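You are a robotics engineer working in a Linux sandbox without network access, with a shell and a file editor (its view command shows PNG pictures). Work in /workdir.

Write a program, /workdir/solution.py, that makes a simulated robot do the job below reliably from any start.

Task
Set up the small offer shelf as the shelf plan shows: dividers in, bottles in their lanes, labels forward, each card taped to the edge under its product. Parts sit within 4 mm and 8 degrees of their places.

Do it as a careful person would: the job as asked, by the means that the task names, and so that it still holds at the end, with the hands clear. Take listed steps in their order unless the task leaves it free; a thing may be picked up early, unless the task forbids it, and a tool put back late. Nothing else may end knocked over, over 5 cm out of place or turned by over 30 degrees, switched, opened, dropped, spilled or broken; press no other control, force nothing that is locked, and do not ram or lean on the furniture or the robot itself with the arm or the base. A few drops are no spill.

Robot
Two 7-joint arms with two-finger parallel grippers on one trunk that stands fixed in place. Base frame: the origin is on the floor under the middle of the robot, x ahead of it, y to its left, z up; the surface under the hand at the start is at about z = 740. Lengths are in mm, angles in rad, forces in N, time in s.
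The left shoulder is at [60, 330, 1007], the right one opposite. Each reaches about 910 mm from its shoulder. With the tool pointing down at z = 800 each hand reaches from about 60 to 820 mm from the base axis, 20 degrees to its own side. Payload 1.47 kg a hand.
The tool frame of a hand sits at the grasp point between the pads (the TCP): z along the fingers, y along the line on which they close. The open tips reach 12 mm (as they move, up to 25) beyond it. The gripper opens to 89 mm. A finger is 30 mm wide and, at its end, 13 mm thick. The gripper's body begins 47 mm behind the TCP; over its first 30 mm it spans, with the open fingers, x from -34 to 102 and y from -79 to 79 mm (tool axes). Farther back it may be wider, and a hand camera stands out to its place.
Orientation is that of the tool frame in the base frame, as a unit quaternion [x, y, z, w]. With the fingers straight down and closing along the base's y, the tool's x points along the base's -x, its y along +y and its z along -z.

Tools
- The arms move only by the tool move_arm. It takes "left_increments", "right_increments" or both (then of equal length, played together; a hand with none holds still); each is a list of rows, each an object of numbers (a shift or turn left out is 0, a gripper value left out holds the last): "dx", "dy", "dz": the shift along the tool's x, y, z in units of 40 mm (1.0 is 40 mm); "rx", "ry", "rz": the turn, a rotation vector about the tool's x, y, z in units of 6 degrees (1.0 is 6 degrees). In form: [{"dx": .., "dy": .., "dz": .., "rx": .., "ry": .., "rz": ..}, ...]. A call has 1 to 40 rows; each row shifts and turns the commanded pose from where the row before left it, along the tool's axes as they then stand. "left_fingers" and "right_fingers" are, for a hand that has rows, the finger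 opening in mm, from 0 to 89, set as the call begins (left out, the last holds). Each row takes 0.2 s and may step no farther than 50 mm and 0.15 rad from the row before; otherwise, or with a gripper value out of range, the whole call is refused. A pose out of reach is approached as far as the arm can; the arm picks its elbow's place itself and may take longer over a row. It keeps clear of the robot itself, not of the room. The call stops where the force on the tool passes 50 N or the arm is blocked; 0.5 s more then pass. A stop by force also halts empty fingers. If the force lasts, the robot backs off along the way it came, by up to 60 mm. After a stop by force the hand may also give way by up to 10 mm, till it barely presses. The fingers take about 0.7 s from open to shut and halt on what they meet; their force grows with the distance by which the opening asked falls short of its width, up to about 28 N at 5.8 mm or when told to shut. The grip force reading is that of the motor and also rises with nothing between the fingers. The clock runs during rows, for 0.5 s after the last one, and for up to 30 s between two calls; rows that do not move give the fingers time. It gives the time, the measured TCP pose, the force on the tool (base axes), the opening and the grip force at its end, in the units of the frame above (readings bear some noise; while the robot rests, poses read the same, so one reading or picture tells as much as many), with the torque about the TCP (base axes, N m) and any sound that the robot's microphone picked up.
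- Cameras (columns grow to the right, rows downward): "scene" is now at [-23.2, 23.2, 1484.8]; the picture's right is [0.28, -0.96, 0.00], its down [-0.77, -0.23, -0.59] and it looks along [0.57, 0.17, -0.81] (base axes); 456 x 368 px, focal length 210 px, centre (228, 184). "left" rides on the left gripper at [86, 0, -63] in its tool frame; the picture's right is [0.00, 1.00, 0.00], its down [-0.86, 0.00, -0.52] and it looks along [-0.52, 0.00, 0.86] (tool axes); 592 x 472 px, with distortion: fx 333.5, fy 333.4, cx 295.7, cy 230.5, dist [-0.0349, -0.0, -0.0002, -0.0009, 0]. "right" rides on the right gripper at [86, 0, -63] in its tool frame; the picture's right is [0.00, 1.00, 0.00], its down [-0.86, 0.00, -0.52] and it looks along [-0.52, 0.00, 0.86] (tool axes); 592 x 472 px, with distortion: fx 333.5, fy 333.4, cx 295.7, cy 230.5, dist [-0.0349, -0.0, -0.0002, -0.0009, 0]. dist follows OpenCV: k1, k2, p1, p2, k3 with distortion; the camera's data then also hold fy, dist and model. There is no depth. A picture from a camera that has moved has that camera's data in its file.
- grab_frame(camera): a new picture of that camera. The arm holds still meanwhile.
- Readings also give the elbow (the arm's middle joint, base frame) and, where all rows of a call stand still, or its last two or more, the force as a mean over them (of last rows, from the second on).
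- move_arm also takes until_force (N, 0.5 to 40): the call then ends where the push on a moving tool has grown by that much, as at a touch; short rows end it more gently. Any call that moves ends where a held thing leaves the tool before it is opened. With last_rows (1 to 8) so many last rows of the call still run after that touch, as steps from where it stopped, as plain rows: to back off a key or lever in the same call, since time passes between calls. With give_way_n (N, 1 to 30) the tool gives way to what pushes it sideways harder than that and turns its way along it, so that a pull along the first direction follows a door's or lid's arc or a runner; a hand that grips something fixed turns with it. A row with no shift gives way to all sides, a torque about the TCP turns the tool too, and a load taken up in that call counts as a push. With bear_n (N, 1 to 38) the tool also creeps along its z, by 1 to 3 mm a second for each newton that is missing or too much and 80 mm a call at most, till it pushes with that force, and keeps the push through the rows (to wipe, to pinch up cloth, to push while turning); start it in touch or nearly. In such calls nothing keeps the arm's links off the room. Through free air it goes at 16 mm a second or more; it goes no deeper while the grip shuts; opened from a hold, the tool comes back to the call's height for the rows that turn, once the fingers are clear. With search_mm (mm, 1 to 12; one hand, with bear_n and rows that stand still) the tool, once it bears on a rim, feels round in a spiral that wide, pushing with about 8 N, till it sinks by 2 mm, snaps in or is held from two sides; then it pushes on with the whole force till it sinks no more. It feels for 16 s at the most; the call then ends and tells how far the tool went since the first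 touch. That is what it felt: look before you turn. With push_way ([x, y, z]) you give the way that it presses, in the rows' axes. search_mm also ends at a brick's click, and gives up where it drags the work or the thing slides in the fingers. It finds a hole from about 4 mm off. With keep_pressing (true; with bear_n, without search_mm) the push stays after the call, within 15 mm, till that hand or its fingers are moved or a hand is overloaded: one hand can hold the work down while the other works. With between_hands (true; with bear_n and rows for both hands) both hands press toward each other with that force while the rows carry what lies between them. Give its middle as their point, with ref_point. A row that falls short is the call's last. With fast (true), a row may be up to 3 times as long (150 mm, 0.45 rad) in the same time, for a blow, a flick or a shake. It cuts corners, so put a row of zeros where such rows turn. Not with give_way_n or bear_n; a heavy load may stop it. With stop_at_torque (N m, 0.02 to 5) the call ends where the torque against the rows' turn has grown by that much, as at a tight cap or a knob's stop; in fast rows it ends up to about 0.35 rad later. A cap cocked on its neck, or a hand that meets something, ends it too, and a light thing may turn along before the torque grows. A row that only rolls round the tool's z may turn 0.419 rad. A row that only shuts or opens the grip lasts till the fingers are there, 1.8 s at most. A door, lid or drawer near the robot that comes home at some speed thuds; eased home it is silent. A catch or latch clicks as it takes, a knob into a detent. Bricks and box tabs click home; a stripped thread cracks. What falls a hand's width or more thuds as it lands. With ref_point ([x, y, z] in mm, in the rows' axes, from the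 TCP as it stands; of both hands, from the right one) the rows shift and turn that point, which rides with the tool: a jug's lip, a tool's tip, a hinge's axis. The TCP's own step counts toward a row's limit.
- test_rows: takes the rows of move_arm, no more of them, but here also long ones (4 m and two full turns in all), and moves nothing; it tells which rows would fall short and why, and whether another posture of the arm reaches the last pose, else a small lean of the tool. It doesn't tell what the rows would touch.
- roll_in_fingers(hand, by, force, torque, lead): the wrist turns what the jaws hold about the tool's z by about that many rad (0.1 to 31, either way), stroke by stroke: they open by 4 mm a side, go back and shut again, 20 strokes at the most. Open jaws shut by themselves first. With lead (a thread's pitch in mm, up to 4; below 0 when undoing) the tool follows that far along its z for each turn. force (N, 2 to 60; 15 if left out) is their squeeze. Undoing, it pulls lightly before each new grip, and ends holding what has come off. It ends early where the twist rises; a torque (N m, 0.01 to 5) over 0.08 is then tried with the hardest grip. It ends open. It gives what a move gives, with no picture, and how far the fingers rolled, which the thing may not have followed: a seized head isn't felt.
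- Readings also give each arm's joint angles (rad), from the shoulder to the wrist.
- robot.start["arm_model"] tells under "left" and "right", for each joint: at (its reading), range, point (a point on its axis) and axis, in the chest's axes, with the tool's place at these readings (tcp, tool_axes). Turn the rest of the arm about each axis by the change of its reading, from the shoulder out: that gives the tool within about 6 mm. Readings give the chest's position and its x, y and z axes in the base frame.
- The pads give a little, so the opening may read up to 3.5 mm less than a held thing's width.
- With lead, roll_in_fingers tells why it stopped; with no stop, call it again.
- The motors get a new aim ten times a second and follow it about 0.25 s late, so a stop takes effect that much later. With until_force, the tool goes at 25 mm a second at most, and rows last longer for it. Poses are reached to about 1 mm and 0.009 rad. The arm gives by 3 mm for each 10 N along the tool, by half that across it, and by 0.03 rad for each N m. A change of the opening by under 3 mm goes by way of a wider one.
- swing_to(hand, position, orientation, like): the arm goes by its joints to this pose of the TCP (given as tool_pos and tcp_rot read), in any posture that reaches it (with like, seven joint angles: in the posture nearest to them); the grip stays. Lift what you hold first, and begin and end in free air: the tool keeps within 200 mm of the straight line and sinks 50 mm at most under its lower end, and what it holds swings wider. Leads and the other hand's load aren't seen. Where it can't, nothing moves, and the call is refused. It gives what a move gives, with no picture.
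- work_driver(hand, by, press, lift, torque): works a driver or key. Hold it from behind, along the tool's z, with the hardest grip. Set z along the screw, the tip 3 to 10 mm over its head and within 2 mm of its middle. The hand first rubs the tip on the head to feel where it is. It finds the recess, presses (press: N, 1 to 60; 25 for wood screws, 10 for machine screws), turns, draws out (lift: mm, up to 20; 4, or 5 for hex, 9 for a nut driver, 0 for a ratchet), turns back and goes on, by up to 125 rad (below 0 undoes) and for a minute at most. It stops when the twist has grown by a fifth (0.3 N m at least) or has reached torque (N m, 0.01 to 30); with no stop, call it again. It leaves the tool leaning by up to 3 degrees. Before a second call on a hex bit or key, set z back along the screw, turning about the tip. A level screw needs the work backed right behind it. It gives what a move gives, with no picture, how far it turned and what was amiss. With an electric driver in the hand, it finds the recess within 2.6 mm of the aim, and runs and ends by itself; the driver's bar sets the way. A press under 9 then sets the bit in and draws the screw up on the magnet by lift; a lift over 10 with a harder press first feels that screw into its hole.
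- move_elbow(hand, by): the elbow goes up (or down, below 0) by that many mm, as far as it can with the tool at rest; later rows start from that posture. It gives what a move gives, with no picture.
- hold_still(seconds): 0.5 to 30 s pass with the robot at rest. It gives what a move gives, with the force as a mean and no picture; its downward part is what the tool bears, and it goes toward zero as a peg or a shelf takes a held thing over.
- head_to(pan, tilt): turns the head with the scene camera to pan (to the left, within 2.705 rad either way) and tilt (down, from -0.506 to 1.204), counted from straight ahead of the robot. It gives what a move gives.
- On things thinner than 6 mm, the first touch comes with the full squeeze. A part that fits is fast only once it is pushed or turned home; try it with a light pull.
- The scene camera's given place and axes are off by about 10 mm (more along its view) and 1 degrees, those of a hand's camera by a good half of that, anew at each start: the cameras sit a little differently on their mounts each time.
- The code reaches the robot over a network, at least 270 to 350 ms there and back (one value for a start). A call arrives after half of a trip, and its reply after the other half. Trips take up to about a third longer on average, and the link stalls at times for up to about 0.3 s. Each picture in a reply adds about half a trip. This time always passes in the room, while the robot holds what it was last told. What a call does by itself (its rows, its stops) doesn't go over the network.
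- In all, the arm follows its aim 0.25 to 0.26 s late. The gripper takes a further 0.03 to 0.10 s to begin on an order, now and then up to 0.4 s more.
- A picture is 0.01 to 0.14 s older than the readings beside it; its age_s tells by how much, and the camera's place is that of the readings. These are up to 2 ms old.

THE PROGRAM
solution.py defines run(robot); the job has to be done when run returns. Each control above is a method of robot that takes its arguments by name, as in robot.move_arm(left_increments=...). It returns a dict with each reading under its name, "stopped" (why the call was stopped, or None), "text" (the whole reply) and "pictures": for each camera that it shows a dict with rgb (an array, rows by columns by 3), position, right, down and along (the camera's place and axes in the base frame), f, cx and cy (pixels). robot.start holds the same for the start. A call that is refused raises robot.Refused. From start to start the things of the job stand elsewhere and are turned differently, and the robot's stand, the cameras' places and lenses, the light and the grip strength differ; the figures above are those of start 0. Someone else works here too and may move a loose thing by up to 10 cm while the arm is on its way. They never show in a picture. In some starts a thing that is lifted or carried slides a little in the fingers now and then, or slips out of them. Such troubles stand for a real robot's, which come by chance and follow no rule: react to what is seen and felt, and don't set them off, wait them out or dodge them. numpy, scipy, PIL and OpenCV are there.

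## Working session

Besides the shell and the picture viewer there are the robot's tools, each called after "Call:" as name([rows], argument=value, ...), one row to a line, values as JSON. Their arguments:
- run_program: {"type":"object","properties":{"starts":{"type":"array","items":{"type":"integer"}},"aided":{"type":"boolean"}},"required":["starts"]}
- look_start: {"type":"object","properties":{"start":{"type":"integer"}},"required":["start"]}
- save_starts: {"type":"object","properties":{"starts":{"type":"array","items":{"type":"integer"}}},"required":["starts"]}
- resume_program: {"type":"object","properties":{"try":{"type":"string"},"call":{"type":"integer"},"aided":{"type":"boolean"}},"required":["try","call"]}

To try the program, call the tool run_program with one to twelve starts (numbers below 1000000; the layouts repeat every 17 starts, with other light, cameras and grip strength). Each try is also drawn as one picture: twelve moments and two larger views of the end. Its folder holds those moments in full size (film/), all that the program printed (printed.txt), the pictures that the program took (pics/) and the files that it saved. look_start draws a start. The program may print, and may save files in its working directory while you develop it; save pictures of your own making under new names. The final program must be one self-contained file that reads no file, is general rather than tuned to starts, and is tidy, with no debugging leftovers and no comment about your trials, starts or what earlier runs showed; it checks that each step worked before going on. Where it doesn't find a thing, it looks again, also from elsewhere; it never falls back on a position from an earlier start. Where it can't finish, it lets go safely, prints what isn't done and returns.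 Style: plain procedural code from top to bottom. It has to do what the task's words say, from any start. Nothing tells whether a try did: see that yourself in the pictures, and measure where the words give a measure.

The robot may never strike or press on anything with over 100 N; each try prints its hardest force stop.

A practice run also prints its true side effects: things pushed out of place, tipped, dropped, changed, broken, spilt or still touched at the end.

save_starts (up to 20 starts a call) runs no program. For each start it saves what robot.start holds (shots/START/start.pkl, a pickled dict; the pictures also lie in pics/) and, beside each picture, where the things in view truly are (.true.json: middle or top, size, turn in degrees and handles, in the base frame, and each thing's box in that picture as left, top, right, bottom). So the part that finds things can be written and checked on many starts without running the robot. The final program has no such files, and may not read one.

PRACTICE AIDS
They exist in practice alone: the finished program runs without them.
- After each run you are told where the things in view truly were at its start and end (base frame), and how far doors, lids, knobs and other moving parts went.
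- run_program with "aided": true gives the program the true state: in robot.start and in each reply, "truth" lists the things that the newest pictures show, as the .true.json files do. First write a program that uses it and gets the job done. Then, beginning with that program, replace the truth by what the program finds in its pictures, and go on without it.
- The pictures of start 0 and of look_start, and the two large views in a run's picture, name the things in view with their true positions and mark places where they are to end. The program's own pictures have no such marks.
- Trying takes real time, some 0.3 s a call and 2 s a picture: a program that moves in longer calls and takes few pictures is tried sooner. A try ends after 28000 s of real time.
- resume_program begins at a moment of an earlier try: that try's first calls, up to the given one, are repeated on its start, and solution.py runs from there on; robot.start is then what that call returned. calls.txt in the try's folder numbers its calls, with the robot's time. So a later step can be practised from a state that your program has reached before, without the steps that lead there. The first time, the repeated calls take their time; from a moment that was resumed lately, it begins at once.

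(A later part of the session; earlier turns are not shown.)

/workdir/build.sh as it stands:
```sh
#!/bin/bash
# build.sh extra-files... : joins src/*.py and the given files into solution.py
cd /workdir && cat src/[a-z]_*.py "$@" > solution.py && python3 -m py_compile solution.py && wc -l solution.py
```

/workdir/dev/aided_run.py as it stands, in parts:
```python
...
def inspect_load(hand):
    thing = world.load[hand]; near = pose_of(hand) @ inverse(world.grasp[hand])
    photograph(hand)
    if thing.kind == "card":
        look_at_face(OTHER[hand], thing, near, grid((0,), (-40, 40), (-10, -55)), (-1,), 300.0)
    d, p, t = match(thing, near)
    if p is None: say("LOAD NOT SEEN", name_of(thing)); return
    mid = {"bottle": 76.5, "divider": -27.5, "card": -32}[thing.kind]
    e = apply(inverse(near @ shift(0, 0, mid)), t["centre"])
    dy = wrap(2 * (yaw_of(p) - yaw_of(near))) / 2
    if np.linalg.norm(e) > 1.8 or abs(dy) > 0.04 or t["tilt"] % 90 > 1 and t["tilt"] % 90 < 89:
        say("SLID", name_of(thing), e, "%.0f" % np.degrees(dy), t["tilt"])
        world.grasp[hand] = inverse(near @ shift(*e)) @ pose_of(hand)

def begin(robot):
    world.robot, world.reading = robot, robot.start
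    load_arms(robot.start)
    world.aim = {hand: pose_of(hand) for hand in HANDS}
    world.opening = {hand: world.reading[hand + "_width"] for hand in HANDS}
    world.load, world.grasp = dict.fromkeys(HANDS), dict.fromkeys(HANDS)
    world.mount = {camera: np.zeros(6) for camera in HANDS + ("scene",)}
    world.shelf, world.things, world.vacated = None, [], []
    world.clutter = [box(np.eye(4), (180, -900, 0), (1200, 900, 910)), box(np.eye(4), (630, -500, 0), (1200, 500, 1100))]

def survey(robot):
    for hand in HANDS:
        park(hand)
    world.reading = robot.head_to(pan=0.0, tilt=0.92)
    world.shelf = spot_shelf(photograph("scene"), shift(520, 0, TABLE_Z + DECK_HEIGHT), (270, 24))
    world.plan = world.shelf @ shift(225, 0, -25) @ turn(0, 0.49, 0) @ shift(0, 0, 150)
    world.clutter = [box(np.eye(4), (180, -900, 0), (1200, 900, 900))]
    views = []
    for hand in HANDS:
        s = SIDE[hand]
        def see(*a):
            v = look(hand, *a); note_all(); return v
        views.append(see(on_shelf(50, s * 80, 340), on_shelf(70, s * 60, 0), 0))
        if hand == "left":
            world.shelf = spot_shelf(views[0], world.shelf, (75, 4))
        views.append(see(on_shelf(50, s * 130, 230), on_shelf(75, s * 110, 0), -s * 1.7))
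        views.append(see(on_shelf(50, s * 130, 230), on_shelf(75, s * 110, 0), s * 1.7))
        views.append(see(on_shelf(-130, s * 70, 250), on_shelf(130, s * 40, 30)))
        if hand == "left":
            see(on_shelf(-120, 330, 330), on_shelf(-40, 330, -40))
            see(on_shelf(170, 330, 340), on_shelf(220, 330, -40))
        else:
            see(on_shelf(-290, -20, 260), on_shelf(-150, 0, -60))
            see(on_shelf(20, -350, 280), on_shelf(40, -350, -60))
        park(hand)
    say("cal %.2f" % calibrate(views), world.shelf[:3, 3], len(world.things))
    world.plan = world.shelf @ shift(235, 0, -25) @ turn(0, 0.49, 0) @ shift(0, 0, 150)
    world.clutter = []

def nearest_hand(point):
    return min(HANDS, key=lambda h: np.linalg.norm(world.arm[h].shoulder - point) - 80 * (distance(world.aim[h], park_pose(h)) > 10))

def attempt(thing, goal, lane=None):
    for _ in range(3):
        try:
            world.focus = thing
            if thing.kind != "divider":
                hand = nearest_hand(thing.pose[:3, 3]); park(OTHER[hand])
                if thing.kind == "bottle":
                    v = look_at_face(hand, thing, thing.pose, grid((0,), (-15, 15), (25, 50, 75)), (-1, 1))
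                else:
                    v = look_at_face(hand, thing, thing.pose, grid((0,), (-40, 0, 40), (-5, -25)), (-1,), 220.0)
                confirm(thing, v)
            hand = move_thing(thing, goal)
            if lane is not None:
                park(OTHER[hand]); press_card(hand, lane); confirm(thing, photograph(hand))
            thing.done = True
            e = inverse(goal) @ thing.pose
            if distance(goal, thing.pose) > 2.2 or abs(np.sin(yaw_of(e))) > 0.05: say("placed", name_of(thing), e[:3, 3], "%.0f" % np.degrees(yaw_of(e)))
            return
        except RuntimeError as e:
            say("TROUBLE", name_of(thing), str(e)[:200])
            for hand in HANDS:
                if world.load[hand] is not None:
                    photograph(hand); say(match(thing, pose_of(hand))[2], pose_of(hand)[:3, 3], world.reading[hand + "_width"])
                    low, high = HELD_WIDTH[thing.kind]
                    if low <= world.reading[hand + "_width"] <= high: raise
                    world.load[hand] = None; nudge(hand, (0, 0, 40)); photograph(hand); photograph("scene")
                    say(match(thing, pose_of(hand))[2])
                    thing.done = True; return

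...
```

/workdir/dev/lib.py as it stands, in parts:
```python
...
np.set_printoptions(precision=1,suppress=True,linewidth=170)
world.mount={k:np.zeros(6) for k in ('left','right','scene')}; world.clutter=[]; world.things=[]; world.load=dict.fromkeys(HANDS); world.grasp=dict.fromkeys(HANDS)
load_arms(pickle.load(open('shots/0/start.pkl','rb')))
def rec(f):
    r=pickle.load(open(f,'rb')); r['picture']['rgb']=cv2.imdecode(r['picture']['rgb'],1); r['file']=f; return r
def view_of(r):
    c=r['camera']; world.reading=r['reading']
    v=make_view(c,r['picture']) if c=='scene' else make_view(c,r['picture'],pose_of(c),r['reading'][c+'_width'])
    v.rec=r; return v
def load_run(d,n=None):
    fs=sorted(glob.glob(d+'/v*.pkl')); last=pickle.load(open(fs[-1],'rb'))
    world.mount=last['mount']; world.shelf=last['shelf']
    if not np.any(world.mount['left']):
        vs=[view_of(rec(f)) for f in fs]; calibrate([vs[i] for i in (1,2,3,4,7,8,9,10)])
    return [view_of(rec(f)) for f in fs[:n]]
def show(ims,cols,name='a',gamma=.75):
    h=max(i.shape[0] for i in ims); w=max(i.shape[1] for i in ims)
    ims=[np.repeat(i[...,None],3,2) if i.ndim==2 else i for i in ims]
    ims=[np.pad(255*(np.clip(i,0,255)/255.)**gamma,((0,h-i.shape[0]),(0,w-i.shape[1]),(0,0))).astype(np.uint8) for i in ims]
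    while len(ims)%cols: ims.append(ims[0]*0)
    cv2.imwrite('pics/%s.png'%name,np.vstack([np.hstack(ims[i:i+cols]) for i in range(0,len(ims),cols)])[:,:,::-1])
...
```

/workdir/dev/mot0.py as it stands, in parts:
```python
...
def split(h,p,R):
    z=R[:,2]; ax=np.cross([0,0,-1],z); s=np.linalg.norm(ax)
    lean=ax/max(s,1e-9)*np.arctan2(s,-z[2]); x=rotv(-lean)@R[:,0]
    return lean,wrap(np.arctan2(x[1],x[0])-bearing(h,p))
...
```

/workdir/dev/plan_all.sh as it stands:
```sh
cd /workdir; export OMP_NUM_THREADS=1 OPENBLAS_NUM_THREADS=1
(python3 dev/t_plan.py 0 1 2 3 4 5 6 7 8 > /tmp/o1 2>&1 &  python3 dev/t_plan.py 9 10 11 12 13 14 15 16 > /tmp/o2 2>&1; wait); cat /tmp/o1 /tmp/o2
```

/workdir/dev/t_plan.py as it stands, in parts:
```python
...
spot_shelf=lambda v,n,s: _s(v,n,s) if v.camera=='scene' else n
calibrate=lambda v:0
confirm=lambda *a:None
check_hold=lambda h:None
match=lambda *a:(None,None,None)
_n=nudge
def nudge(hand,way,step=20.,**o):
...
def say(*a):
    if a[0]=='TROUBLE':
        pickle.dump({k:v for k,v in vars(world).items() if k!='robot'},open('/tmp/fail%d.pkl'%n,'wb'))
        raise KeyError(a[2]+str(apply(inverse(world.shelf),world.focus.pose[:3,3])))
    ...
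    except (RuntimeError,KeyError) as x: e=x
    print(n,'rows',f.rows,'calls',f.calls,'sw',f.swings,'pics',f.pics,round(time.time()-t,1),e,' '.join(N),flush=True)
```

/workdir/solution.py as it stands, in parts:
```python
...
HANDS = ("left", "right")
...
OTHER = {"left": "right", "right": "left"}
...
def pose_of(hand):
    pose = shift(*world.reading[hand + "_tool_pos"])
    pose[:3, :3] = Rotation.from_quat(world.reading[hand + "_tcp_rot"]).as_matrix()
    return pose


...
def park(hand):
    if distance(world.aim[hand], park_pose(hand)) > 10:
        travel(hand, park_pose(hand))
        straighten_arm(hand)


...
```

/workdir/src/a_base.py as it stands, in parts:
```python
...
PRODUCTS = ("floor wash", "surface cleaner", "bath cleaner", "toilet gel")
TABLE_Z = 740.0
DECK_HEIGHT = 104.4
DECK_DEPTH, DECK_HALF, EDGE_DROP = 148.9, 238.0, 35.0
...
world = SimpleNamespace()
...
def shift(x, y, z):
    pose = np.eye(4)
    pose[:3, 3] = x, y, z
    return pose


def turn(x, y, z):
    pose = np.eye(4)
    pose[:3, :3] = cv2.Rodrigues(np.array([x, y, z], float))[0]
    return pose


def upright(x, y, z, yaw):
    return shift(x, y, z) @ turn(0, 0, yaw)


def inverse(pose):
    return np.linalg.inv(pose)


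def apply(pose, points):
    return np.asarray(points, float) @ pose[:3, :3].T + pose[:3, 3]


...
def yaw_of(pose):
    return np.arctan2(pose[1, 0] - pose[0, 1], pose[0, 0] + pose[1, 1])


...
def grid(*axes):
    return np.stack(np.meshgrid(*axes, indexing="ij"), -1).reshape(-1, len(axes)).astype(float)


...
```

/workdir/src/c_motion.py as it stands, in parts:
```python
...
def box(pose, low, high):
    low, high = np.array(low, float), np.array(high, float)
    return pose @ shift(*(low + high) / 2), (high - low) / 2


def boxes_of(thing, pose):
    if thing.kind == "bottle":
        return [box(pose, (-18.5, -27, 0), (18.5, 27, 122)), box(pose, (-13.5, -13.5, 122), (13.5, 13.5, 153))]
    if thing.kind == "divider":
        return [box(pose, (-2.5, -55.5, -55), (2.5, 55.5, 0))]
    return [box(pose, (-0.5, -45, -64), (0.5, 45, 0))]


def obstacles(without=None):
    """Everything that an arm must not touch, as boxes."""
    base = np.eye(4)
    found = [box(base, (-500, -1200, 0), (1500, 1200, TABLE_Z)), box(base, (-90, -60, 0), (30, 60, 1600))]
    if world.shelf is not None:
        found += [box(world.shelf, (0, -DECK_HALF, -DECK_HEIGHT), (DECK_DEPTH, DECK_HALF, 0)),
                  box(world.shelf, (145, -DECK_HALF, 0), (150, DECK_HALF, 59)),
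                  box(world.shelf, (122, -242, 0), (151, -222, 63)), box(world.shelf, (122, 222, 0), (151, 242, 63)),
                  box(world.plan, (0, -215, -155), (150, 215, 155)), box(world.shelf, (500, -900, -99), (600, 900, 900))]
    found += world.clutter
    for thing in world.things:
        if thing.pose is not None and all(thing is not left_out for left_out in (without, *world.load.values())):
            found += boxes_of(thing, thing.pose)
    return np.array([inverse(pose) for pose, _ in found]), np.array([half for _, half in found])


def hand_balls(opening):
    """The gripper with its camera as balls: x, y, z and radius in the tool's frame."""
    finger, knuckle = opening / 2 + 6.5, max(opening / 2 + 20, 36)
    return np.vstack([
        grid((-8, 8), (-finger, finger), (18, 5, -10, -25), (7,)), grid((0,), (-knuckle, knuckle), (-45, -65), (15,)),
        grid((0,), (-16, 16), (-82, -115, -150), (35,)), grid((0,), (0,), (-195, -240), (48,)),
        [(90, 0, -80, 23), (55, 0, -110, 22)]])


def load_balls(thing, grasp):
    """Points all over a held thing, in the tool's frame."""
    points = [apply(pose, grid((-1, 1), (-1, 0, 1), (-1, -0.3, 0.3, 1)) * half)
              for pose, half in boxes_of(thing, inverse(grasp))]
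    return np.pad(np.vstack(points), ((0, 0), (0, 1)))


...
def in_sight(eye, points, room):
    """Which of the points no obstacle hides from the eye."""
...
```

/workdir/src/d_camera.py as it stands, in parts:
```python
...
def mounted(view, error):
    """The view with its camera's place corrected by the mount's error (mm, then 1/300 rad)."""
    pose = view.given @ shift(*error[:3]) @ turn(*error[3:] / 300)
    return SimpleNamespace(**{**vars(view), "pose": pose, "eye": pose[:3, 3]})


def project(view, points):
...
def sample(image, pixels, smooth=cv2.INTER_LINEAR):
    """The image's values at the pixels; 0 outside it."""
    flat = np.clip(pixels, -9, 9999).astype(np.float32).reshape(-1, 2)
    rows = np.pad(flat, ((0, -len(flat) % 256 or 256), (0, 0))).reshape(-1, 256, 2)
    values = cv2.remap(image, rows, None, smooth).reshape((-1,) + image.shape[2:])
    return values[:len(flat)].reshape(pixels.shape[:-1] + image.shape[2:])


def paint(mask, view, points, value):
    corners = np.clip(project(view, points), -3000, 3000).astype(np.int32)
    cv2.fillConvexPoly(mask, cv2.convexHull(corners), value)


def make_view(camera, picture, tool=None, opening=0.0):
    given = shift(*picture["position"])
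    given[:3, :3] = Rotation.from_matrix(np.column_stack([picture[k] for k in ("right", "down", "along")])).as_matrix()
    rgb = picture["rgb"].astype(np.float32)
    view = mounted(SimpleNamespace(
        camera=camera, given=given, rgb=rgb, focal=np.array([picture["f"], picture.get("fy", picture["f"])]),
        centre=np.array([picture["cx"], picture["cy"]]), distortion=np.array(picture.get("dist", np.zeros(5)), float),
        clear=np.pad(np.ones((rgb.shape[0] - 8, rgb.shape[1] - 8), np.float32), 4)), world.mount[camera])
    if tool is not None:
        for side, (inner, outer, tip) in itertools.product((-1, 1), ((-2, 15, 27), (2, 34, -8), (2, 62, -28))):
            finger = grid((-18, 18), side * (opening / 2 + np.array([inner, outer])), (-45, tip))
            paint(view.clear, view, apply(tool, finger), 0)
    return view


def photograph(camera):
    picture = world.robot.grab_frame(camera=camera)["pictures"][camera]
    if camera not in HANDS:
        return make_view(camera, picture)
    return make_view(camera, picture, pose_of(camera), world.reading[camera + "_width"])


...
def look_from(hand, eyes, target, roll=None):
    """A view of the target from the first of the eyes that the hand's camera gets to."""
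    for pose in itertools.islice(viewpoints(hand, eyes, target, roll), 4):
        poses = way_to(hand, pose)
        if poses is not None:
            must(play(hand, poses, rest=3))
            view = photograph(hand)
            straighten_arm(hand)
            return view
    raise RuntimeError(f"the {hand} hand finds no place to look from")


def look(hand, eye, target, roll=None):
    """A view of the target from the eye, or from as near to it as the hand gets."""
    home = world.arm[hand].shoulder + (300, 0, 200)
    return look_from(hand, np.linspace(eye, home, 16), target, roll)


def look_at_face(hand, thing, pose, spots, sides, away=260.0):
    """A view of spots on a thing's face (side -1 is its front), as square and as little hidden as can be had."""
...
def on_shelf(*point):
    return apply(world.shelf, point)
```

View /workdir/pics/a.png

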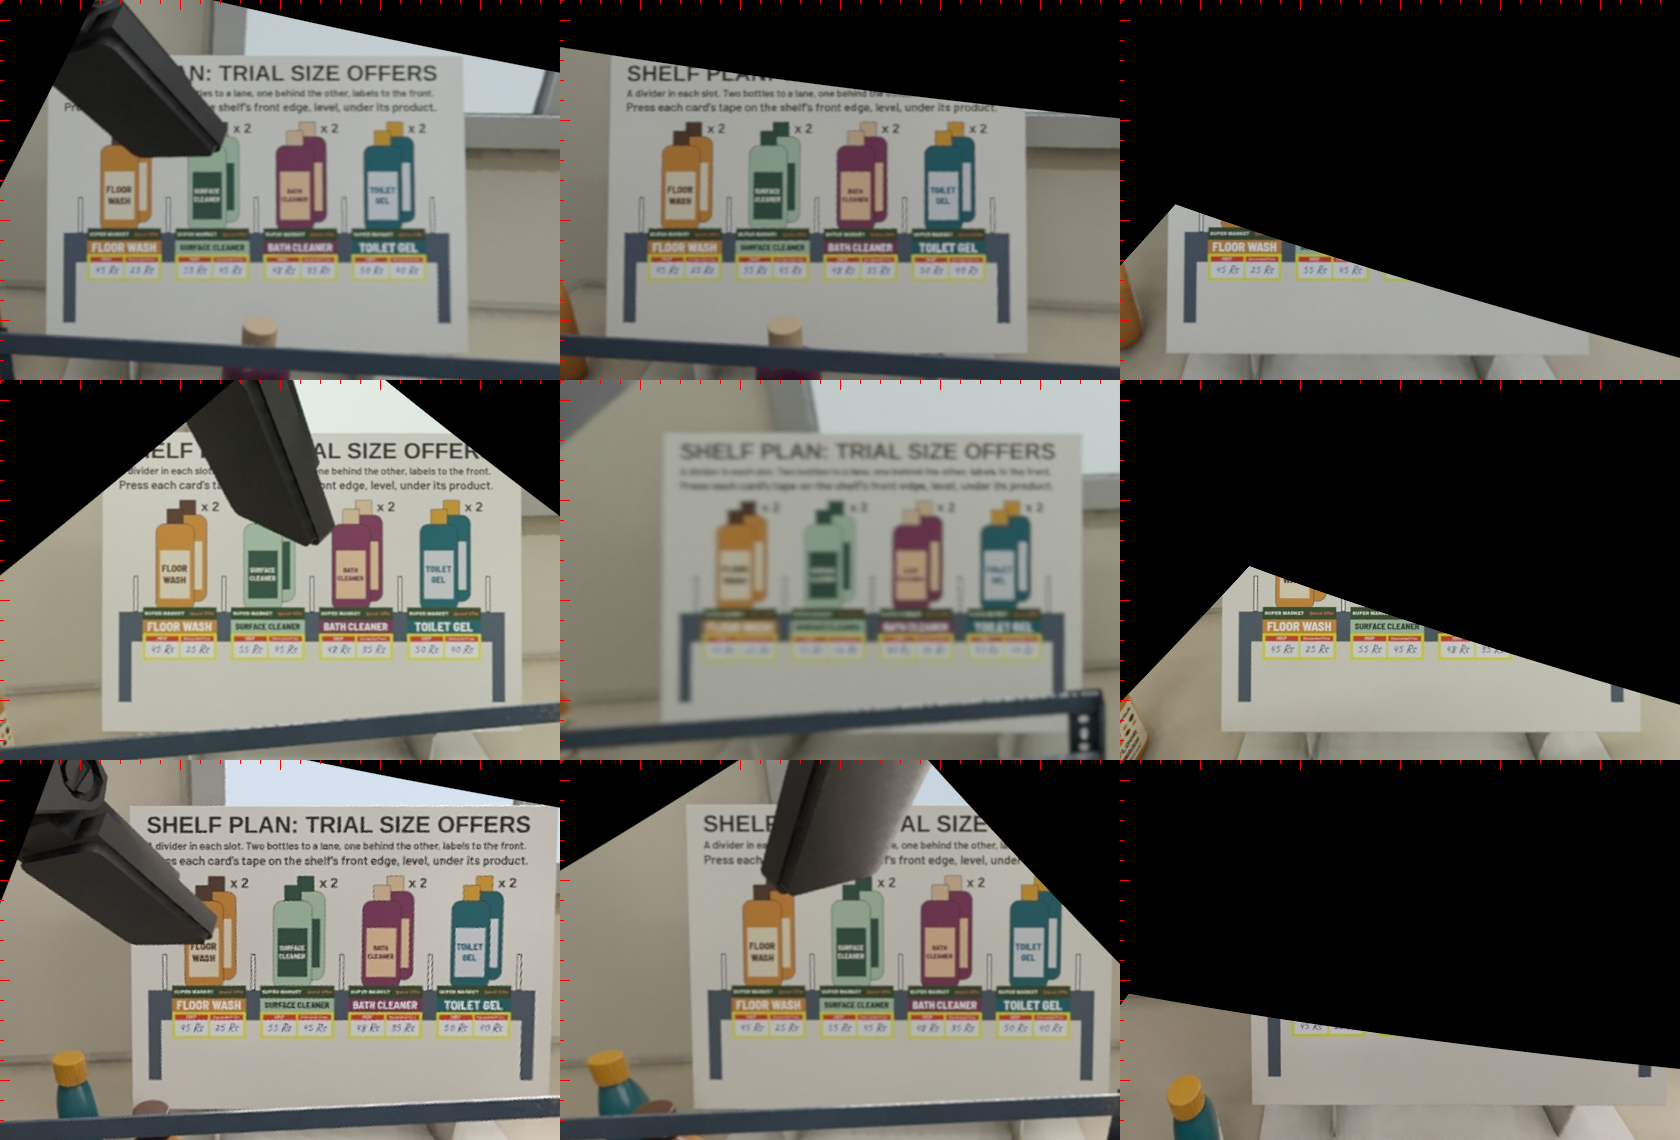

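```bash
cd /workdir && cat > /tmp/t.py <<'E'
exec(open('/workdir/dev/lib.py').read())
np.set_printoptions(precision=2)
import collections
C=collections.defaultdict(list)
for d in ('runs/013_start0','runs/013_start2','runs/013_start13'):
    vs=load_run(d); world.plan=world.shelf@shift(280,0,0)@turn(0,.44,0)@shift(0,0,117)
    out=[]
    for v in vs[1:]:
        P=on_shelf(0,0,0)*0+apply(world.shelf,grid(range(-150,400,10),range(-600,380,10),(-104,)))
        px=project(v,P); ok=(sample(v.clear,px)>.99)&in_sight(v.eye,P,obstacles())
        c=sample(v.rgb,px[ok]); t=np.median(c,0); out.append('%s%d %.2f %.2f'%(v.camera[0],t[1],t[0]/t[1],t[2]/t[1]))
        tr=v.rec['truth']; tr=tr['things'] if isinstance(tr,dict) else tr
        def add(k,P):
            P=np.array(P,float).reshape(-1,3); px=project(v,P); ok=sample(v.clear,px)>.99
            if ok.all(): C[k].append(np.median(sample(v.rgb,px),0)/t*np.array([180,175,155]))
        for x in tr:
            c=np.array(x['centre'])
            if 'bottle' in x['name'] and np.hypot(*(v.eye-c)[:2])>90:
                add(x['name'][6:10]+' cap',c+(0,0,76)); add(x['name'][6:10]+' body',c+grid((-8,8),(-8,8),(20,)))
            if 'divider' in x['name']: add('div top',c+(0,0,27.5)); add('div side',c+(0,0,10)); add('wood',apply(upright(*c,np.radians(x['yaw'])),(25,0,-17)))
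        add('deck',on_shelf(78,54,0)); add('plan',apply(world.plan,(0,0,-100)))
    print(' | '.join(out))
for k in sorted(C):
    c=np.array(C[k]); h=np.degrees(np.arctan2(np.sqrt(3)*(c[:,1]-c[:,2]),2*c[:,0]-c[:,1]-c[:,2])); h=(h+90)%360-90; s=1-c.min(1)/c.max(1)
    print(k,len(c),np.median(c,0).round(),'hue',np.percentile(h,[15,50,85]).round(),'sat',np.percentile(s,[15,50,85]),'val',np.percentile(c.max(1),[15,50,85]).round())
E
python3 /tmp/t.py
```

```text
l114 1.03 0.89 | l102 1.03 0.89 | l97 1.04 0.89 | l110 1.02 0.87 | l101 1.06 0.86 | l86 1.06 0.85 | r110 1.04 0.88 | r113 1.04 0.88 | r110 1.04 0.88 | r125 1.05 0.86 | r98 1.05 0.85 | r132 1.05 0.87
l125 1.05 0.82 | l114 1.06 0.81 | l122 1.06 0.81 | l159 1.04 0.83 | l104 1.04 0.79 | l110 1.07 0.80 | r119 1.03 0.84 | r107 1.01 0.87 | r118 1.02 0.86 | r117 1.02 0.85 | r122 1.04 0.83 | r133 1.03 0.84
l114 1.14 0.83 | l99 1.11 0.83 | l124 1.12 0.83 | l124 1.11 0.83 | l92 1.11 0.79 | l88 1.13 0.80 | r122 1.12 0.82 | r112 1.10 0.85 | r128 1.10 0.86 | r120 1.10 0.82 | r96 1.11 0.79 | r171 1.06 0.86
bath body 31 [105.  58.  83.] hue [-34. -28.  -2.] sat [0.29 0.49 0.63] val [ 69. 105. 156.]
bath cap 27 [253. 222. 182.] hue [33. 36. 38.] sat [0.19 0.28 0.31] val [228. 253. 291.]
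deck 27 [ 86. 103. 121.] hue [210. 212. 214.] sat [0.25 0.31 0.35] val [ 97. 121. 152.]
div side 26 [207. 211. 206.] hue [ 51.  78. 197.] sat [0.03 0.05 0.07] val [154. 211. 257.]
div top 25 [243. 250. 249.] hue [165. 190. 199.] sat [0.02 0.03 0.04] val [229. 250. 271.]
floo body 25 [141.  84.  35.] hue [24. 28. 30.] sat [0.45 0.79 0.81] val [ 86. 141. 191.]
floo cap 19 [95. 65. 51.] hue [17. 20. 25.] sat [0.21 0.41 0.48] val [ 76.  95. 137.]
plan 18 [211. 217. 216.] hue [ 66. 126. 179.] sat [0.02 0.04 0.05] val [204. 218. 242.]
surf body 18 [134. 170. 142.] hue [131. 134. 143.] sat [0.2  0.21 0.23] val [137. 170. 188.]
surf cap 13 [59. 89. 76.] hue [144. 159. 168.] sat [0.25 0.33 0.43] val [ 71.  89. 108.]
toil body 11 [24. 78. 79.] hue [158. 186. 192.] sat [0.48 0.72 0.81] val [75. 81. 97.]
toil cap 9 [220. 160.  48.] hue [38. 40. 40.] sat [0.7  0.79 0.84] val [215. 220. 253.]
wood 38 [127. 102.  73.] hue [34. 37. 56.] sat [0.09 0.44 0.49] val [100. 127. 172.]
```

```bash
cd /workdir && cat > src/f_colour.py <<'E'
# ---------------------------------------------------------------- colours, and searching by them

TABLE_COLOUR = np.array([180, 175, 155], np.float32)

# Hue in degrees, saturation and brightness as ranges, in a picture balanced to the table's colour.
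COLOURS = {
    "floor wash": ((20, 35), (0.60, 1), (50, 400)), "floor wash cap": ((5, 28), (0.17, 0.58), (35, 150)),
    "surface cleaner": ((112, 152), (0.12, 0.42), (80, 400)), "surface cleaner cap": ((140, 176), (0.2, 0.65), (30, 135)),
    "bath cleaner": ((-48, -12), (0.27, 1), (30, 400)), "bath cleaner cap": ((24, 41), (0.19, 0.42), (185, 400)),
    "toilet gel": ((174, 200), (0.45, 1), (30, 400)), "toilet gel cap": ((35, 47), (0.55, 1), (140, 400)),
    "wood": ((26, 42), (0.33, 0.62), (45, 190)),
}


def balance(view):
    """Scales the view's colours so that the table has its usual one."""
    points = on_shelf(0, 0, 0) + grid(range(-160, 440, 12), range(-640, 380, 12), (-DECK_HEIGHT,))
    pixels = project(view, points)
    colours = sample(view.rgb, pixels[(sample(view.clear, pixels) > 0.99) & in_sight(view.eye, points, obstacles())])
    known = world.cast.get(view.camera)
    if known is not None:
        colours = colours[np.abs(np.log((colours + 1) / (colours[:, 1:2] + 1) / known)).max(1) < 0.07]
    if len(colours) > 60:
        table = np.median(colours, 0)
        world.cast.setdefault(view.camera, table / table[1])
    else:
        table = world.cast.get(view.camera, TABLE_COLOUR / 175) * np.percentile(view.rgb[..., 1], 70)
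    view.rgb = (view.rgb * TABLE_COLOUR / table).astype(np.float32)
    return view


def within(values, bounds, soft):
    return np.clip(np.minimum(values - bounds[0], bounds[1] + soft * (bounds[1] == 1) - values) / soft + 0.5, 0, 1)


def feature(view, name):
    """A picture, 0 to 1, of how well each pixel answers to the name."""
    if name not in view.features:
        rgb = cv2.GaussianBlur(view.rgb, (0, 0), 0.7) + 1
        hue, saturation, value = cv2.split(cv2.cvtColor(rgb, cv2.COLOR_RGB2HSV))
        if name == "white":
            image = np.clip((rgb[..., 2] / rgb[..., 0] - 0.88) / 0.09, 0, 1) * np.clip((value - 90) / 90, 0, 1)
            image *= np.clip((0.2 - saturation) / 0.08, 0, 1)
        elif name == "ink":
            image = np.clip((175 - rgb[..., 2]) / 80, 0, 1)
        elif name == "dark":
            image = np.clip((135 - value) / 50, 0, 1)
        else:
            hues, saturations, values = COLOURS[name]
            image = (within((hue + 90) % 360 - 90, hues, (hues[1] - hues[0]) / 3) * within(saturation, saturations, 0.08)
                     * within(value, values, 25))
        view.features[name] = image.astype(np.float32)
    return view.features[name]


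def probes(name, weight, points):
    """Points in a thing's frame that should show a feature (or, with a weight below 0, should not)."""
    return [(point, name, weight / len(points)) for point in np.array(points, float)]


def search(views, pattern, frame, span, cell, yaws, room):
    """How well the views fit the pattern for each yaw and each cell within the span round the frame."""
    border = int(max(np.hypot(*point[:2]) for point, _, _ in pattern) / cell) + 1
    inner = [2 * int(half / cell) + 1 for half in span]
    axes = [(np.arange(count + 2 * border) - count // 2 - border) * cell for count in inner]
    layers = {}
    for height in {point[2] for point, _, _ in pattern}:
        points = apply(frame, grid(*axes, (height,)))
        pixels = [project(view, points) for view in views]
        seen = [sample(view.clear, each) for view, each in zip(views, pixels)]
        for view, mask in zip(views, seen):
            mask[mask > 0] *= in_sight(view.eye, points[mask > 0], room)
        for name in {name for point, name, _ in pattern if point[2] == height}:
            total = sum(sample(feature(view, name), each) * mask for view, each, mask in zip(views, pixels, seen))
            layers[height, name] = (total / np.maximum(sum(seen) + 0.2, min(len(views), 2))).reshape(len(axes[0]), -1)
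    scores = np.zeros((len(yaws), *inner), np.float32)
    for score, yaw in zip(scores, yaws):
        offsets = np.round(apply(turn(0, 0, yaw), [point for point, _, _ in pattern])[:, :2] / cell).astype(int) + border
        for (i, j), (point, name, weight) in zip(offsets, pattern):
            score += weight * layers[point[2], name][i:i + inner[0], j:j + inner[1]]
    return scores


def peaks(scores, frame, cell, yaws, apart, count):
    """The best scores that lie apart from each other, with their poses."""
    best, which = cv2.GaussianBlur(scores.max(0), (0, 0), 0.7), scores.argmax(0)
    found = []
    for _ in range(count):
        i, j = np.unravel_index(best.argmax(), best.shape)
        found.append((best[i, j], frame @ upright((i - len(best) // 2) * cell, (j - best.shape[1] // 2) * cell, 0, yaws[which[i, j]])))
        cv2.circle(best, (int(j), int(i)), int(apart / cell), -9, -1)
    return found


# ---------------------------------------------------------------- the plan

PLAN_LEAN, PLAN_PITCH = 0.436, 88.0


def read_plan(views):
    """Finds the plan behind the shelf and reads its products from left to right. False if it cannot be read."""
    def drawn(ys, heights):
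        return apply(turn(0, PLAN_LEAN, 0), grid((0,), ys, heights))

    lanes = PLAN_PITCH * (1.5 - np.arange(4))
    pattern = (probes("ink", 0.5, drawn(np.add.outer(lanes, (-26, -10, 14)).ravel(), (156, 168)))
               + probes("ink", -0.5, drawn(np.add.outer(PLAN_PITCH * np.arange(-2, 3), (-16, 4)).ravel(), (156, 168)))
               + probes("ink", 0.5, drawn((-187, 187), (8, 30)) .tolist() + drawn(lanes, (84,)).tolist())
               + probes("ink", -0.5, drawn((-201, -172, -60, 60, 172, 201), (8, 30))))
    frame, yaws = world.shelf @ shift(290, 0, 0), np.radians(np.arange(-24, 25, 1.5))
    score, pose = peaks(search(views, pattern, frame, (90, 180), 3, yaws, fixtures()), frame, 3, yaws, 0, 1)[0]
    shown = np.zeros((4, 4))
    for view, (lane, y) in itertools.product(views, enumerate(lanes)):
        pixels = project(view, apply(pose, drawn(y + np.arange(-24, 15, 4), range(154, 173, 4))))
        shown[lane] += [np.mean(sample(feature(view, product) * view.clear, pixels)) for product in PRODUCTS]
    order = max(itertools.permutations(range(4)), key=lambda each: shown[range(4), each].sum())
    if score < 0.3 or shown[range(4), order].min() < 0.3:
        return False
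    world.plan, world.lanes = pose @ turn(0, PLAN_LEAN, 0), [PRODUCTS[i] for i in order]
    return True


E
python3 - <<'E'
s=open('src/c_motion.py').read()
a=s.index('def obstacles('); b=s.index('def hand_balls')
s=s[:a]+'''def shelf_boxes():
    return [box(world.shelf, low, high) for low, high in (
        ((0, -DECK_HALF, -DECK_HEIGHT), (DECK_DEPTH, DECK_HALF, 0)), ((145, -DECK_HALF, 38), (150, DECK_HALF, 59)),
        ((122, -242, 0), (151, -222, 63)), ((122, 222, 0), (151, 242, 63)))]


def as_room(boxes):
    return np.array([inverse(pose) for pose, _ in boxes]), np.array([half for _, half in boxes])


def fixtures():
    return as_room(shelf_boxes())


def obstacles(without=None):
    """Everything that an arm must not touch, as boxes."""
    base = np.eye(4)
    found = [box(base, (-500, -1200, 0), (1500, 1200, TABLE_Z)), box(base, (-90, -60, 0), (30, 60, 1600))] + world.unseen
    if world.shelf is not None:
        found += shelf_boxes() + [box(world.shelf, (500, -900, -99), (600, 900, 900)), box(world.plan, (-3, -213, -34), (60, 213, 270))]
    for thing in world.things:
        if thing.pose is not None and all(thing is not left_out for left_out in (without, *world.load.values())):
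            found += boxes_of(thing, thing.pose)
    return as_room(found)


'''+s[b:]
open('src/c_motion.py','w').write(s)
s=open('src/d_camera.py').read()
s=s.replace("camera=camera, given=given, rgb=rgb,","camera=camera, given=given, rgb=rgb, features={},")
s=s.replace("(-1, 0, 1), (-1, -0.3","(-1, 0, 1), (-1, -0.3")
s=s.replace("values = cv2.remap","values = cv2.remap")
open('src/d_camera.py','w').write(s)
s=open('dev/lib.py').read()
s=s.replace("world.clutter=[]","world.unseen=[]; world.cast={}")
s=s.replace("    return [view_of(rec(f)) for f in fs[:n]]","    world.cast={}; world.things=[]; world.plan=world.shelf@shift(255,0,0)@turn(0,PLAN_LEAN,0)\n    return [balance(view_of(rec(f))) for f in fs[:n]]")
open('dev/lib.py','w').write(s)
E
cat > /tmp/t.py <<'E'
exec(open('/workdir/dev/lib.py').read())
_p=peaks
def peaks(*a):
    r=_p(*a); print(r[0][0],end=' '); return r
for d in ('runs/013_start0','runs/013_start2','runs/013_start13'):
    vs=load_run(d); t=time.time()
    print(read_plan([vs[i] for i in (1,4,7,10)]),apply(inverse(world.shelf),world.plan[:3,3]),np.degrees(yaw_of(world.plan)),world.lanes,time.time()-t)
E
python3 /tmp/t.py
```

```text
0.75088847 True [278.  24.   0.] 6.0538993914566746 ['floor wash', 'surface cleaner', 'bath cleaner', 'toilet gel'] 0.9971308708190918
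0.72368026 True [272. -30.   0.] -7.412463731269994 ['floor wash', 'surface cleaner', 'bath cleaner', 'toilet gel'] 0.6585004329681396
0.639548 False [255.   0.   0.] -0.08937902657939079 ['floor wash', 'surface cleaner', 'bath cleaner', 'toilet gel'] 0.5330235958099365
```

```bash
cd /workdir && cat > /tmp/t.py <<'E'
exec(open('/workdir/dev/lib.py').read())
ims=[]
for d,ii in (('runs/013_start13',(4,10,5,12)),('runs/013_start2',(5,6,11,12))):
    vs=load_run(d)
    for i in ii:
        v=vs[i]; cols=dict(zip(COLOURS,[(255,140,0),(120,60,30),(150,255,150),(0,110,0),(200,0,200),(255,220,180),(0,200,220),(255,255,0),(130,110,60)])); cols['white']=(110,110,160)
        m=sum(feature(v,k)[...,None]*np.array(c) for k,c in cols.items())
        ims+=[cv2.resize(x.astype(np.float32),None,fx=.75,fy=.75,interpolation=cv2.INTER_AREA) for x in (v.rgb*v.clear[...,None],m)]
show(ims,4,gamma=1)
E
python3 /tmp/t.py
```

```text
(no output)
```

View /workdir/pics/a.png

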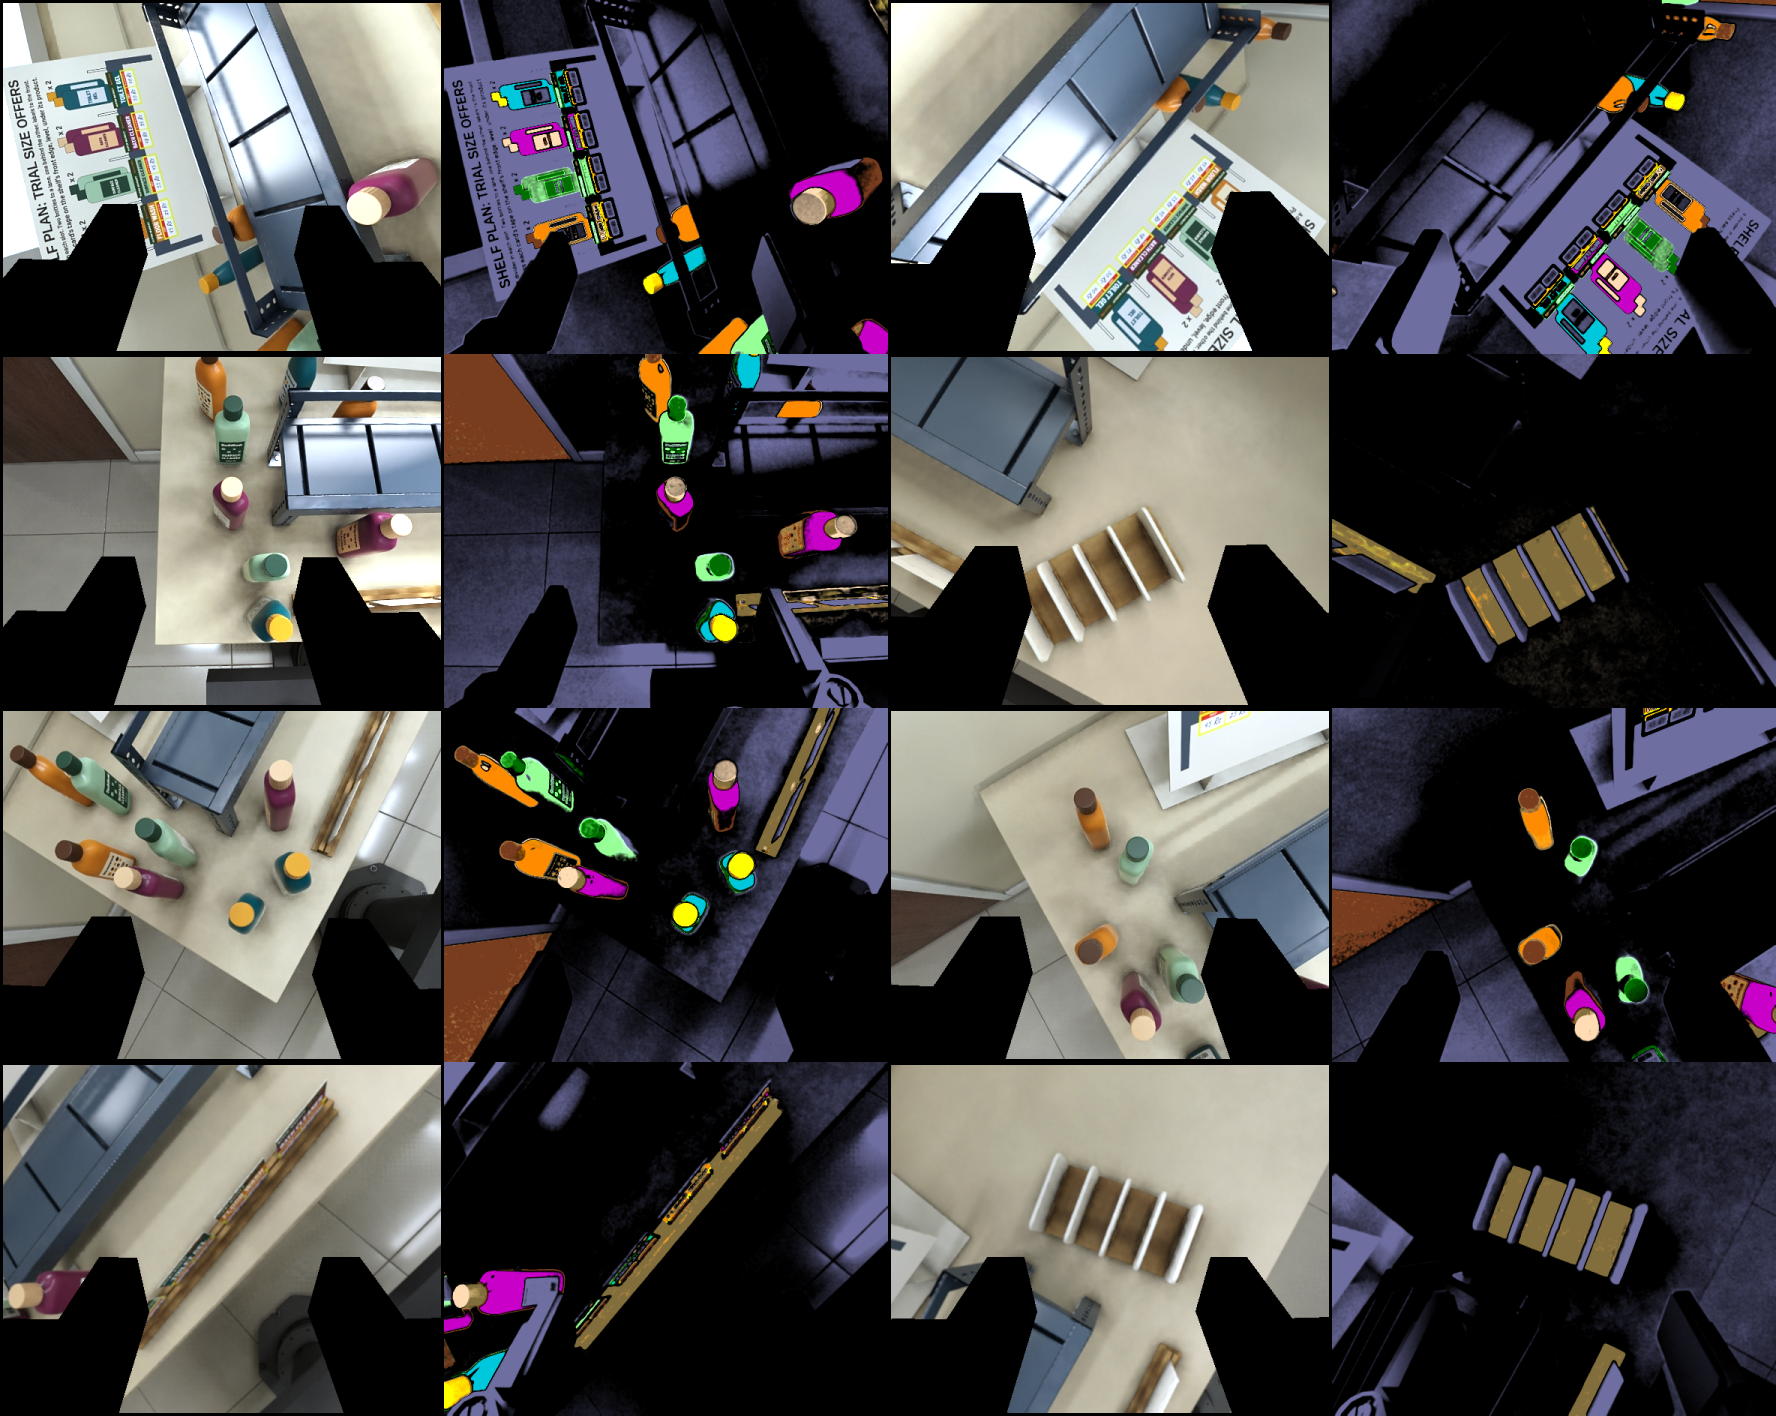

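```bash
cd /workdir && python3 - <<'E'
s=open('src/d_camera.py').read()
a=s.index('    if tool is not None:'); b=s.index('def photograph')
s=s[:a]+'''    if tool is not None:
        tip = 26 - 12.5 * (opening / 89) ** 3
        for side, (inner, outer, short) in itertools.product((-1, 1), ((-1, 12, 0), (3, 22, 28), (6, 46 - opening / 8, 52))):
            finger = grid((-16, 16), side * (opening / 2 + np.array([inner, outer])), (-55, tip - short))
            paint(view.clear, view, apply(tool, finger), 0)
    return view


'''+s[b:]
s=s.replace('''    if camera not in HANDS:
        return make_view(camera, picture)
    return make_view(camera, picture, pose_of(camera), world.reading[camera + "_width"])''','''    fingers = (pose_of(camera), world.reading[camera + "_width"]) if camera in HANDS else ()
    view = make_view(camera, picture, *fingers)
    return view if world.shelf is None else balance(view)''')
s=s.replace('''            return view
    raise RuntimeError(f"the {hand} hand finds no place to look from")''','''            return view
    return None''').replace('first of the eyes that the hand\'s camera gets to."""','first of the eyes that the hand\'s camera gets to; None if there is none."""')
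s=s.replace('''    return look_from(hand, np.linspace(eye, home, 16), target, roll)''','''    view = look_from(hand, np.linspace(eye, home, 16), target, roll)
    if view is None:
        raise RuntimeError(f"the {hand} hand finds no place to look from")
    return view''')
open('src/d_camera.py','w').write(s)
s=open('dev/aided_run.py').read()
s=s.replace("world.clutter","world.unseen").replace("world.shelf, world.things, world.vacated = None, [], []","world.shelf, world.things, world.vacated, world.cast = None, [], [], {}")
s=s.replace('''    world.plan = world.shelf @ shift(225, 0, -25) @ turn(0, 0.49, 0) @ shift(0, 0, 150)
''','''    world.plan = world.shelf @ shift(230, 0, 0) @ turn(0, PLAN_LEAN, 0)
''').replace("on_shelf(-130, s * 70, 250), on_shelf(130, s * 40, 30)","on_shelf(-70, s * 90, 300), on_shelf(210, s * 20, 30)")
s=s.replace('''    world.plan = world.shelf @ shift(235, 0, -25) @ turn(0, 0.49, 0) @ shift(0, 0, 150)
''','''    say(read_plan([mounted(v, world.mount[v.camera]) for v in views]), apply(inverse(world.shelf), world.plan[:3, 3]), np.degrees(yaw_of(world.plan)), getattr(world, "lanes", None) == list(PRODUCTS))
''')
a=s.index("                hand = nearest_hand"); b=s.index("                confirm(thing, v)")
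s=s[:a]+'''                first = nearest_hand(thing.pose[:3, 3])
                for hand in (first, OTHER[first]):
                    park(OTHER[hand])
                    if thing.kind == "bottle":
                        v = look_at_face(hand, thing, thing.pose, grid((0,), (-15, 15), (25, 50, 75)), (-1, 1))
                    else:
                        v = look_at_face(hand, thing, thing.pose, grid((0,), (-40, 0, 40), (-5, -25)), (-1,), 220.0)
                    if v is not None: break
                else: raise RuntimeError("no view")
'''+s[b:]
s=s.replace('''        look_at_face(OTHER[hand], thing, near, grid((0,), (-40, 40), (-10, -55)), (-1,), 300.0)''','''        if look_at_face(OTHER[hand], thing, near, grid((0,), (-40, 40), (-10, -55)), (-1,), 300.0) is None: say("TROUBLE", "", "no observer")''')
open('dev/aided_run.py','w').write(s)
s=open('dev/t_plan.py').read()
s=s.replace("calibrate=lambda v:0","""calibrate=lambda v:0
_b=balance; balance=lambda v:v
_r=read_plan
exec(__import__('re').search(r'def read_plan.*?return True',open('solution.py').read(),16).group(0).replace('score < 0.3 or shown[range(4), order].min() < 0.3','0').replace('def read_plan','def _r').replace('(90, 180)','(30, 120)'))
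read_plan=lambda v:_r([_b(make_view('scene',f.start['pictures']['scene']))])""")
s=s.replace("round(time.time()-t,1),e,","round(time.time()-t,1),apply(inverse(world.shelf),world.plan[:3,3])[:2],e,")
open('dev/t_plan.py','w').write(s)
E
./build.sh dev/aided_run.py && time timeout 560 bash dev/plan_all.sh
```

```text
1180 solution.py
0 rows 2938 calls 274 sw 13 pics 88 16.5 [290.  27.]  Ld0 Ld0 Ld0 Rd0 Rd0 Lb0 Lb10 Lb0 Lb0 Lb0 Lb0 Lb0 Lb19 Lc0 Rc0 Rc0 Rc0
1 rows 2972 calls 274 sw 10 pics 88 20.7 [260. -96.]  Rd10 Rd0 Rd0 Rd0 Rd0 Lb10 Lb0 Lb10 Lb0 Lb0 Lb0 Lb0 Lb10 Lc0 Rc0 Lc0 Lc0
2 rows 2829 calls 278 sw 12 pics 87 33.6 [290. -36.] the right hand finds no free way Rd10 Rd0 Rd0 Rd0 Rd0 Rb0 Rb0 Rb0 Lb40 Lb29 Lb19 Lb19 Lb29 Lb10 Lc0 Rc0 Rc0 Rc0
3 rows 2026 calls 195 sw 11 pics 65 31.3 [278. -72.] 'the left hand finds no free way[ -0.7 162.    6.3]' Ld10 Rd10 Rd0 Rd0 Rd0 Lb0 Lb0 Lb10 Rb0 Lb0 Lb0 Lb0 Lb19 Lc0
4 rows 2928 calls 279 sw 14 pics 88 21.6 [ 260. -120.]  Rd40 Rd29 Rd0 Rd0 Rd0 Lb29 Lb40 Rb19 Lb40 Lb29 Rb10 Lb10 Lb0 Lc0 Lc0 Lc0 Rc0
5 rows 3068 calls 283 sw 11 pics 88 26.2 [317. -27.]  Rd0 Rd0 Rd0 Rd0 Rd10 Rb0 Rb10 Lb19 Rb0 Lb0 Lb0 Lb0 Lb0 Lc0 Lc0 Lc0 Rc0
6 rows 3086 calls 283 sw 13 pics 88 23.1 [293.   6.]  Rd19 Rd0 Rd0 Rd0 Rd0 Lb0 Rb19 Lb10 Rb0 Lb0 Lb0 Lb10 Lb19 Lc0 Lc0 Rc0 Rc0
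7 rows 3100 calls 290 sw 13 pics 91 28.2 [299. -51.]  Rd19 Rd0 Rd0 Rd0 Rd0 Rb10 Rb0 Rb0 Rb10 Lb19 Rb0 Lb0 Lb0 Lb0 Lc0 Rc0 Rc0 Rc0
8 rows 796 calls 73 sw 4 pics 29 7.5 [260.  12.] 'no way is found to move the bath cleaner bottle[ 168.4  164.7 -104.4]' Rd19 Rd0 Rd0 Rd0 Rd0
9 rows 2978 calls 275 sw 10 pics 88 40.5 [299.  -6.]  Rd10 Rd0 Rd0 Rd0 Rd0 Lb0 Rb0 Lb19 Lb10 Lb0 Rb0 Lb0 Lb0 Lc0 Rc0 Lc0 Rc0
10 rows 2526 calls 230 sw 10 pics 73 19.5 [ 266. -120.] 'no way is found to move the bath cleaner card[-134.5 -154.8  -34.4]' Rd0 Rd0 Rd0 Rd0 Rd0 Lb10 Rb0 Rb0 Rb0 Lb29 Lb10 Rb0 Lb0 Lc0 Rc0
11 rows 3026 calls 280 sw 12 pics 88 28.6 [296.  48.]  Ld10 Rd10 Rd0 Rd0 Rd0 Lb0 Lb0 Lb0 Lb0 Lb0 Lb0 Lb0 Lb0 Lc0 Lc0 Lc0 Lc0
12 rows 2902 calls 273 sw 10 pics 88 23.5 [293.  -6.]  Rd10 Rd0 Rd0 Rd0 Rd0 Lb0 Lb10 Lb10 Lb10 Lb0 Lb0 Lb0 Lb10 Rc0 Rc0 Rc0 Rc0
13 rows 859 calls 77 sw 5 pics 29 39.8 [293.  21.] 'no way is found to move the toilet gel bottle[ 254.   188.  -104.4]' Ld0 Ld0 Rd0 Ld0 Rd0
14 rows 1091 calls 101 sw 6 pics 37 9.3 [284.  33.] 'no way is found to move the toilet gel bottle[ 230.   373.  -104.4]' Rd0 Rd0 Rd0 Rd0 Rd0 Lb0 Rb0
15 rows 2849 calls 276 sw 15 pics 88 28.0 [260. -93.]  Rd29 Rd0 Rd0 Rd0 Rd0 Lb29 Lb19 Lb19 Lb10 Rb10 Lb0 Lb0 Rb19 Rc0 Rc0 Rc0 Rc0
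16 rows 2874 calls 268 sw 8 pics 88 28.2 [305.  57.]  Ld19 Rd29 Rd10 Rd0 Rd0 Lb10 Lb0 Lb29 Lb10 Lb0 Lb19 Lb0 Lb19 Lc0 Lc0 Lc0 Lc0
real	3m38.175s
user	6m52.183s
sys	0m2.372s
```

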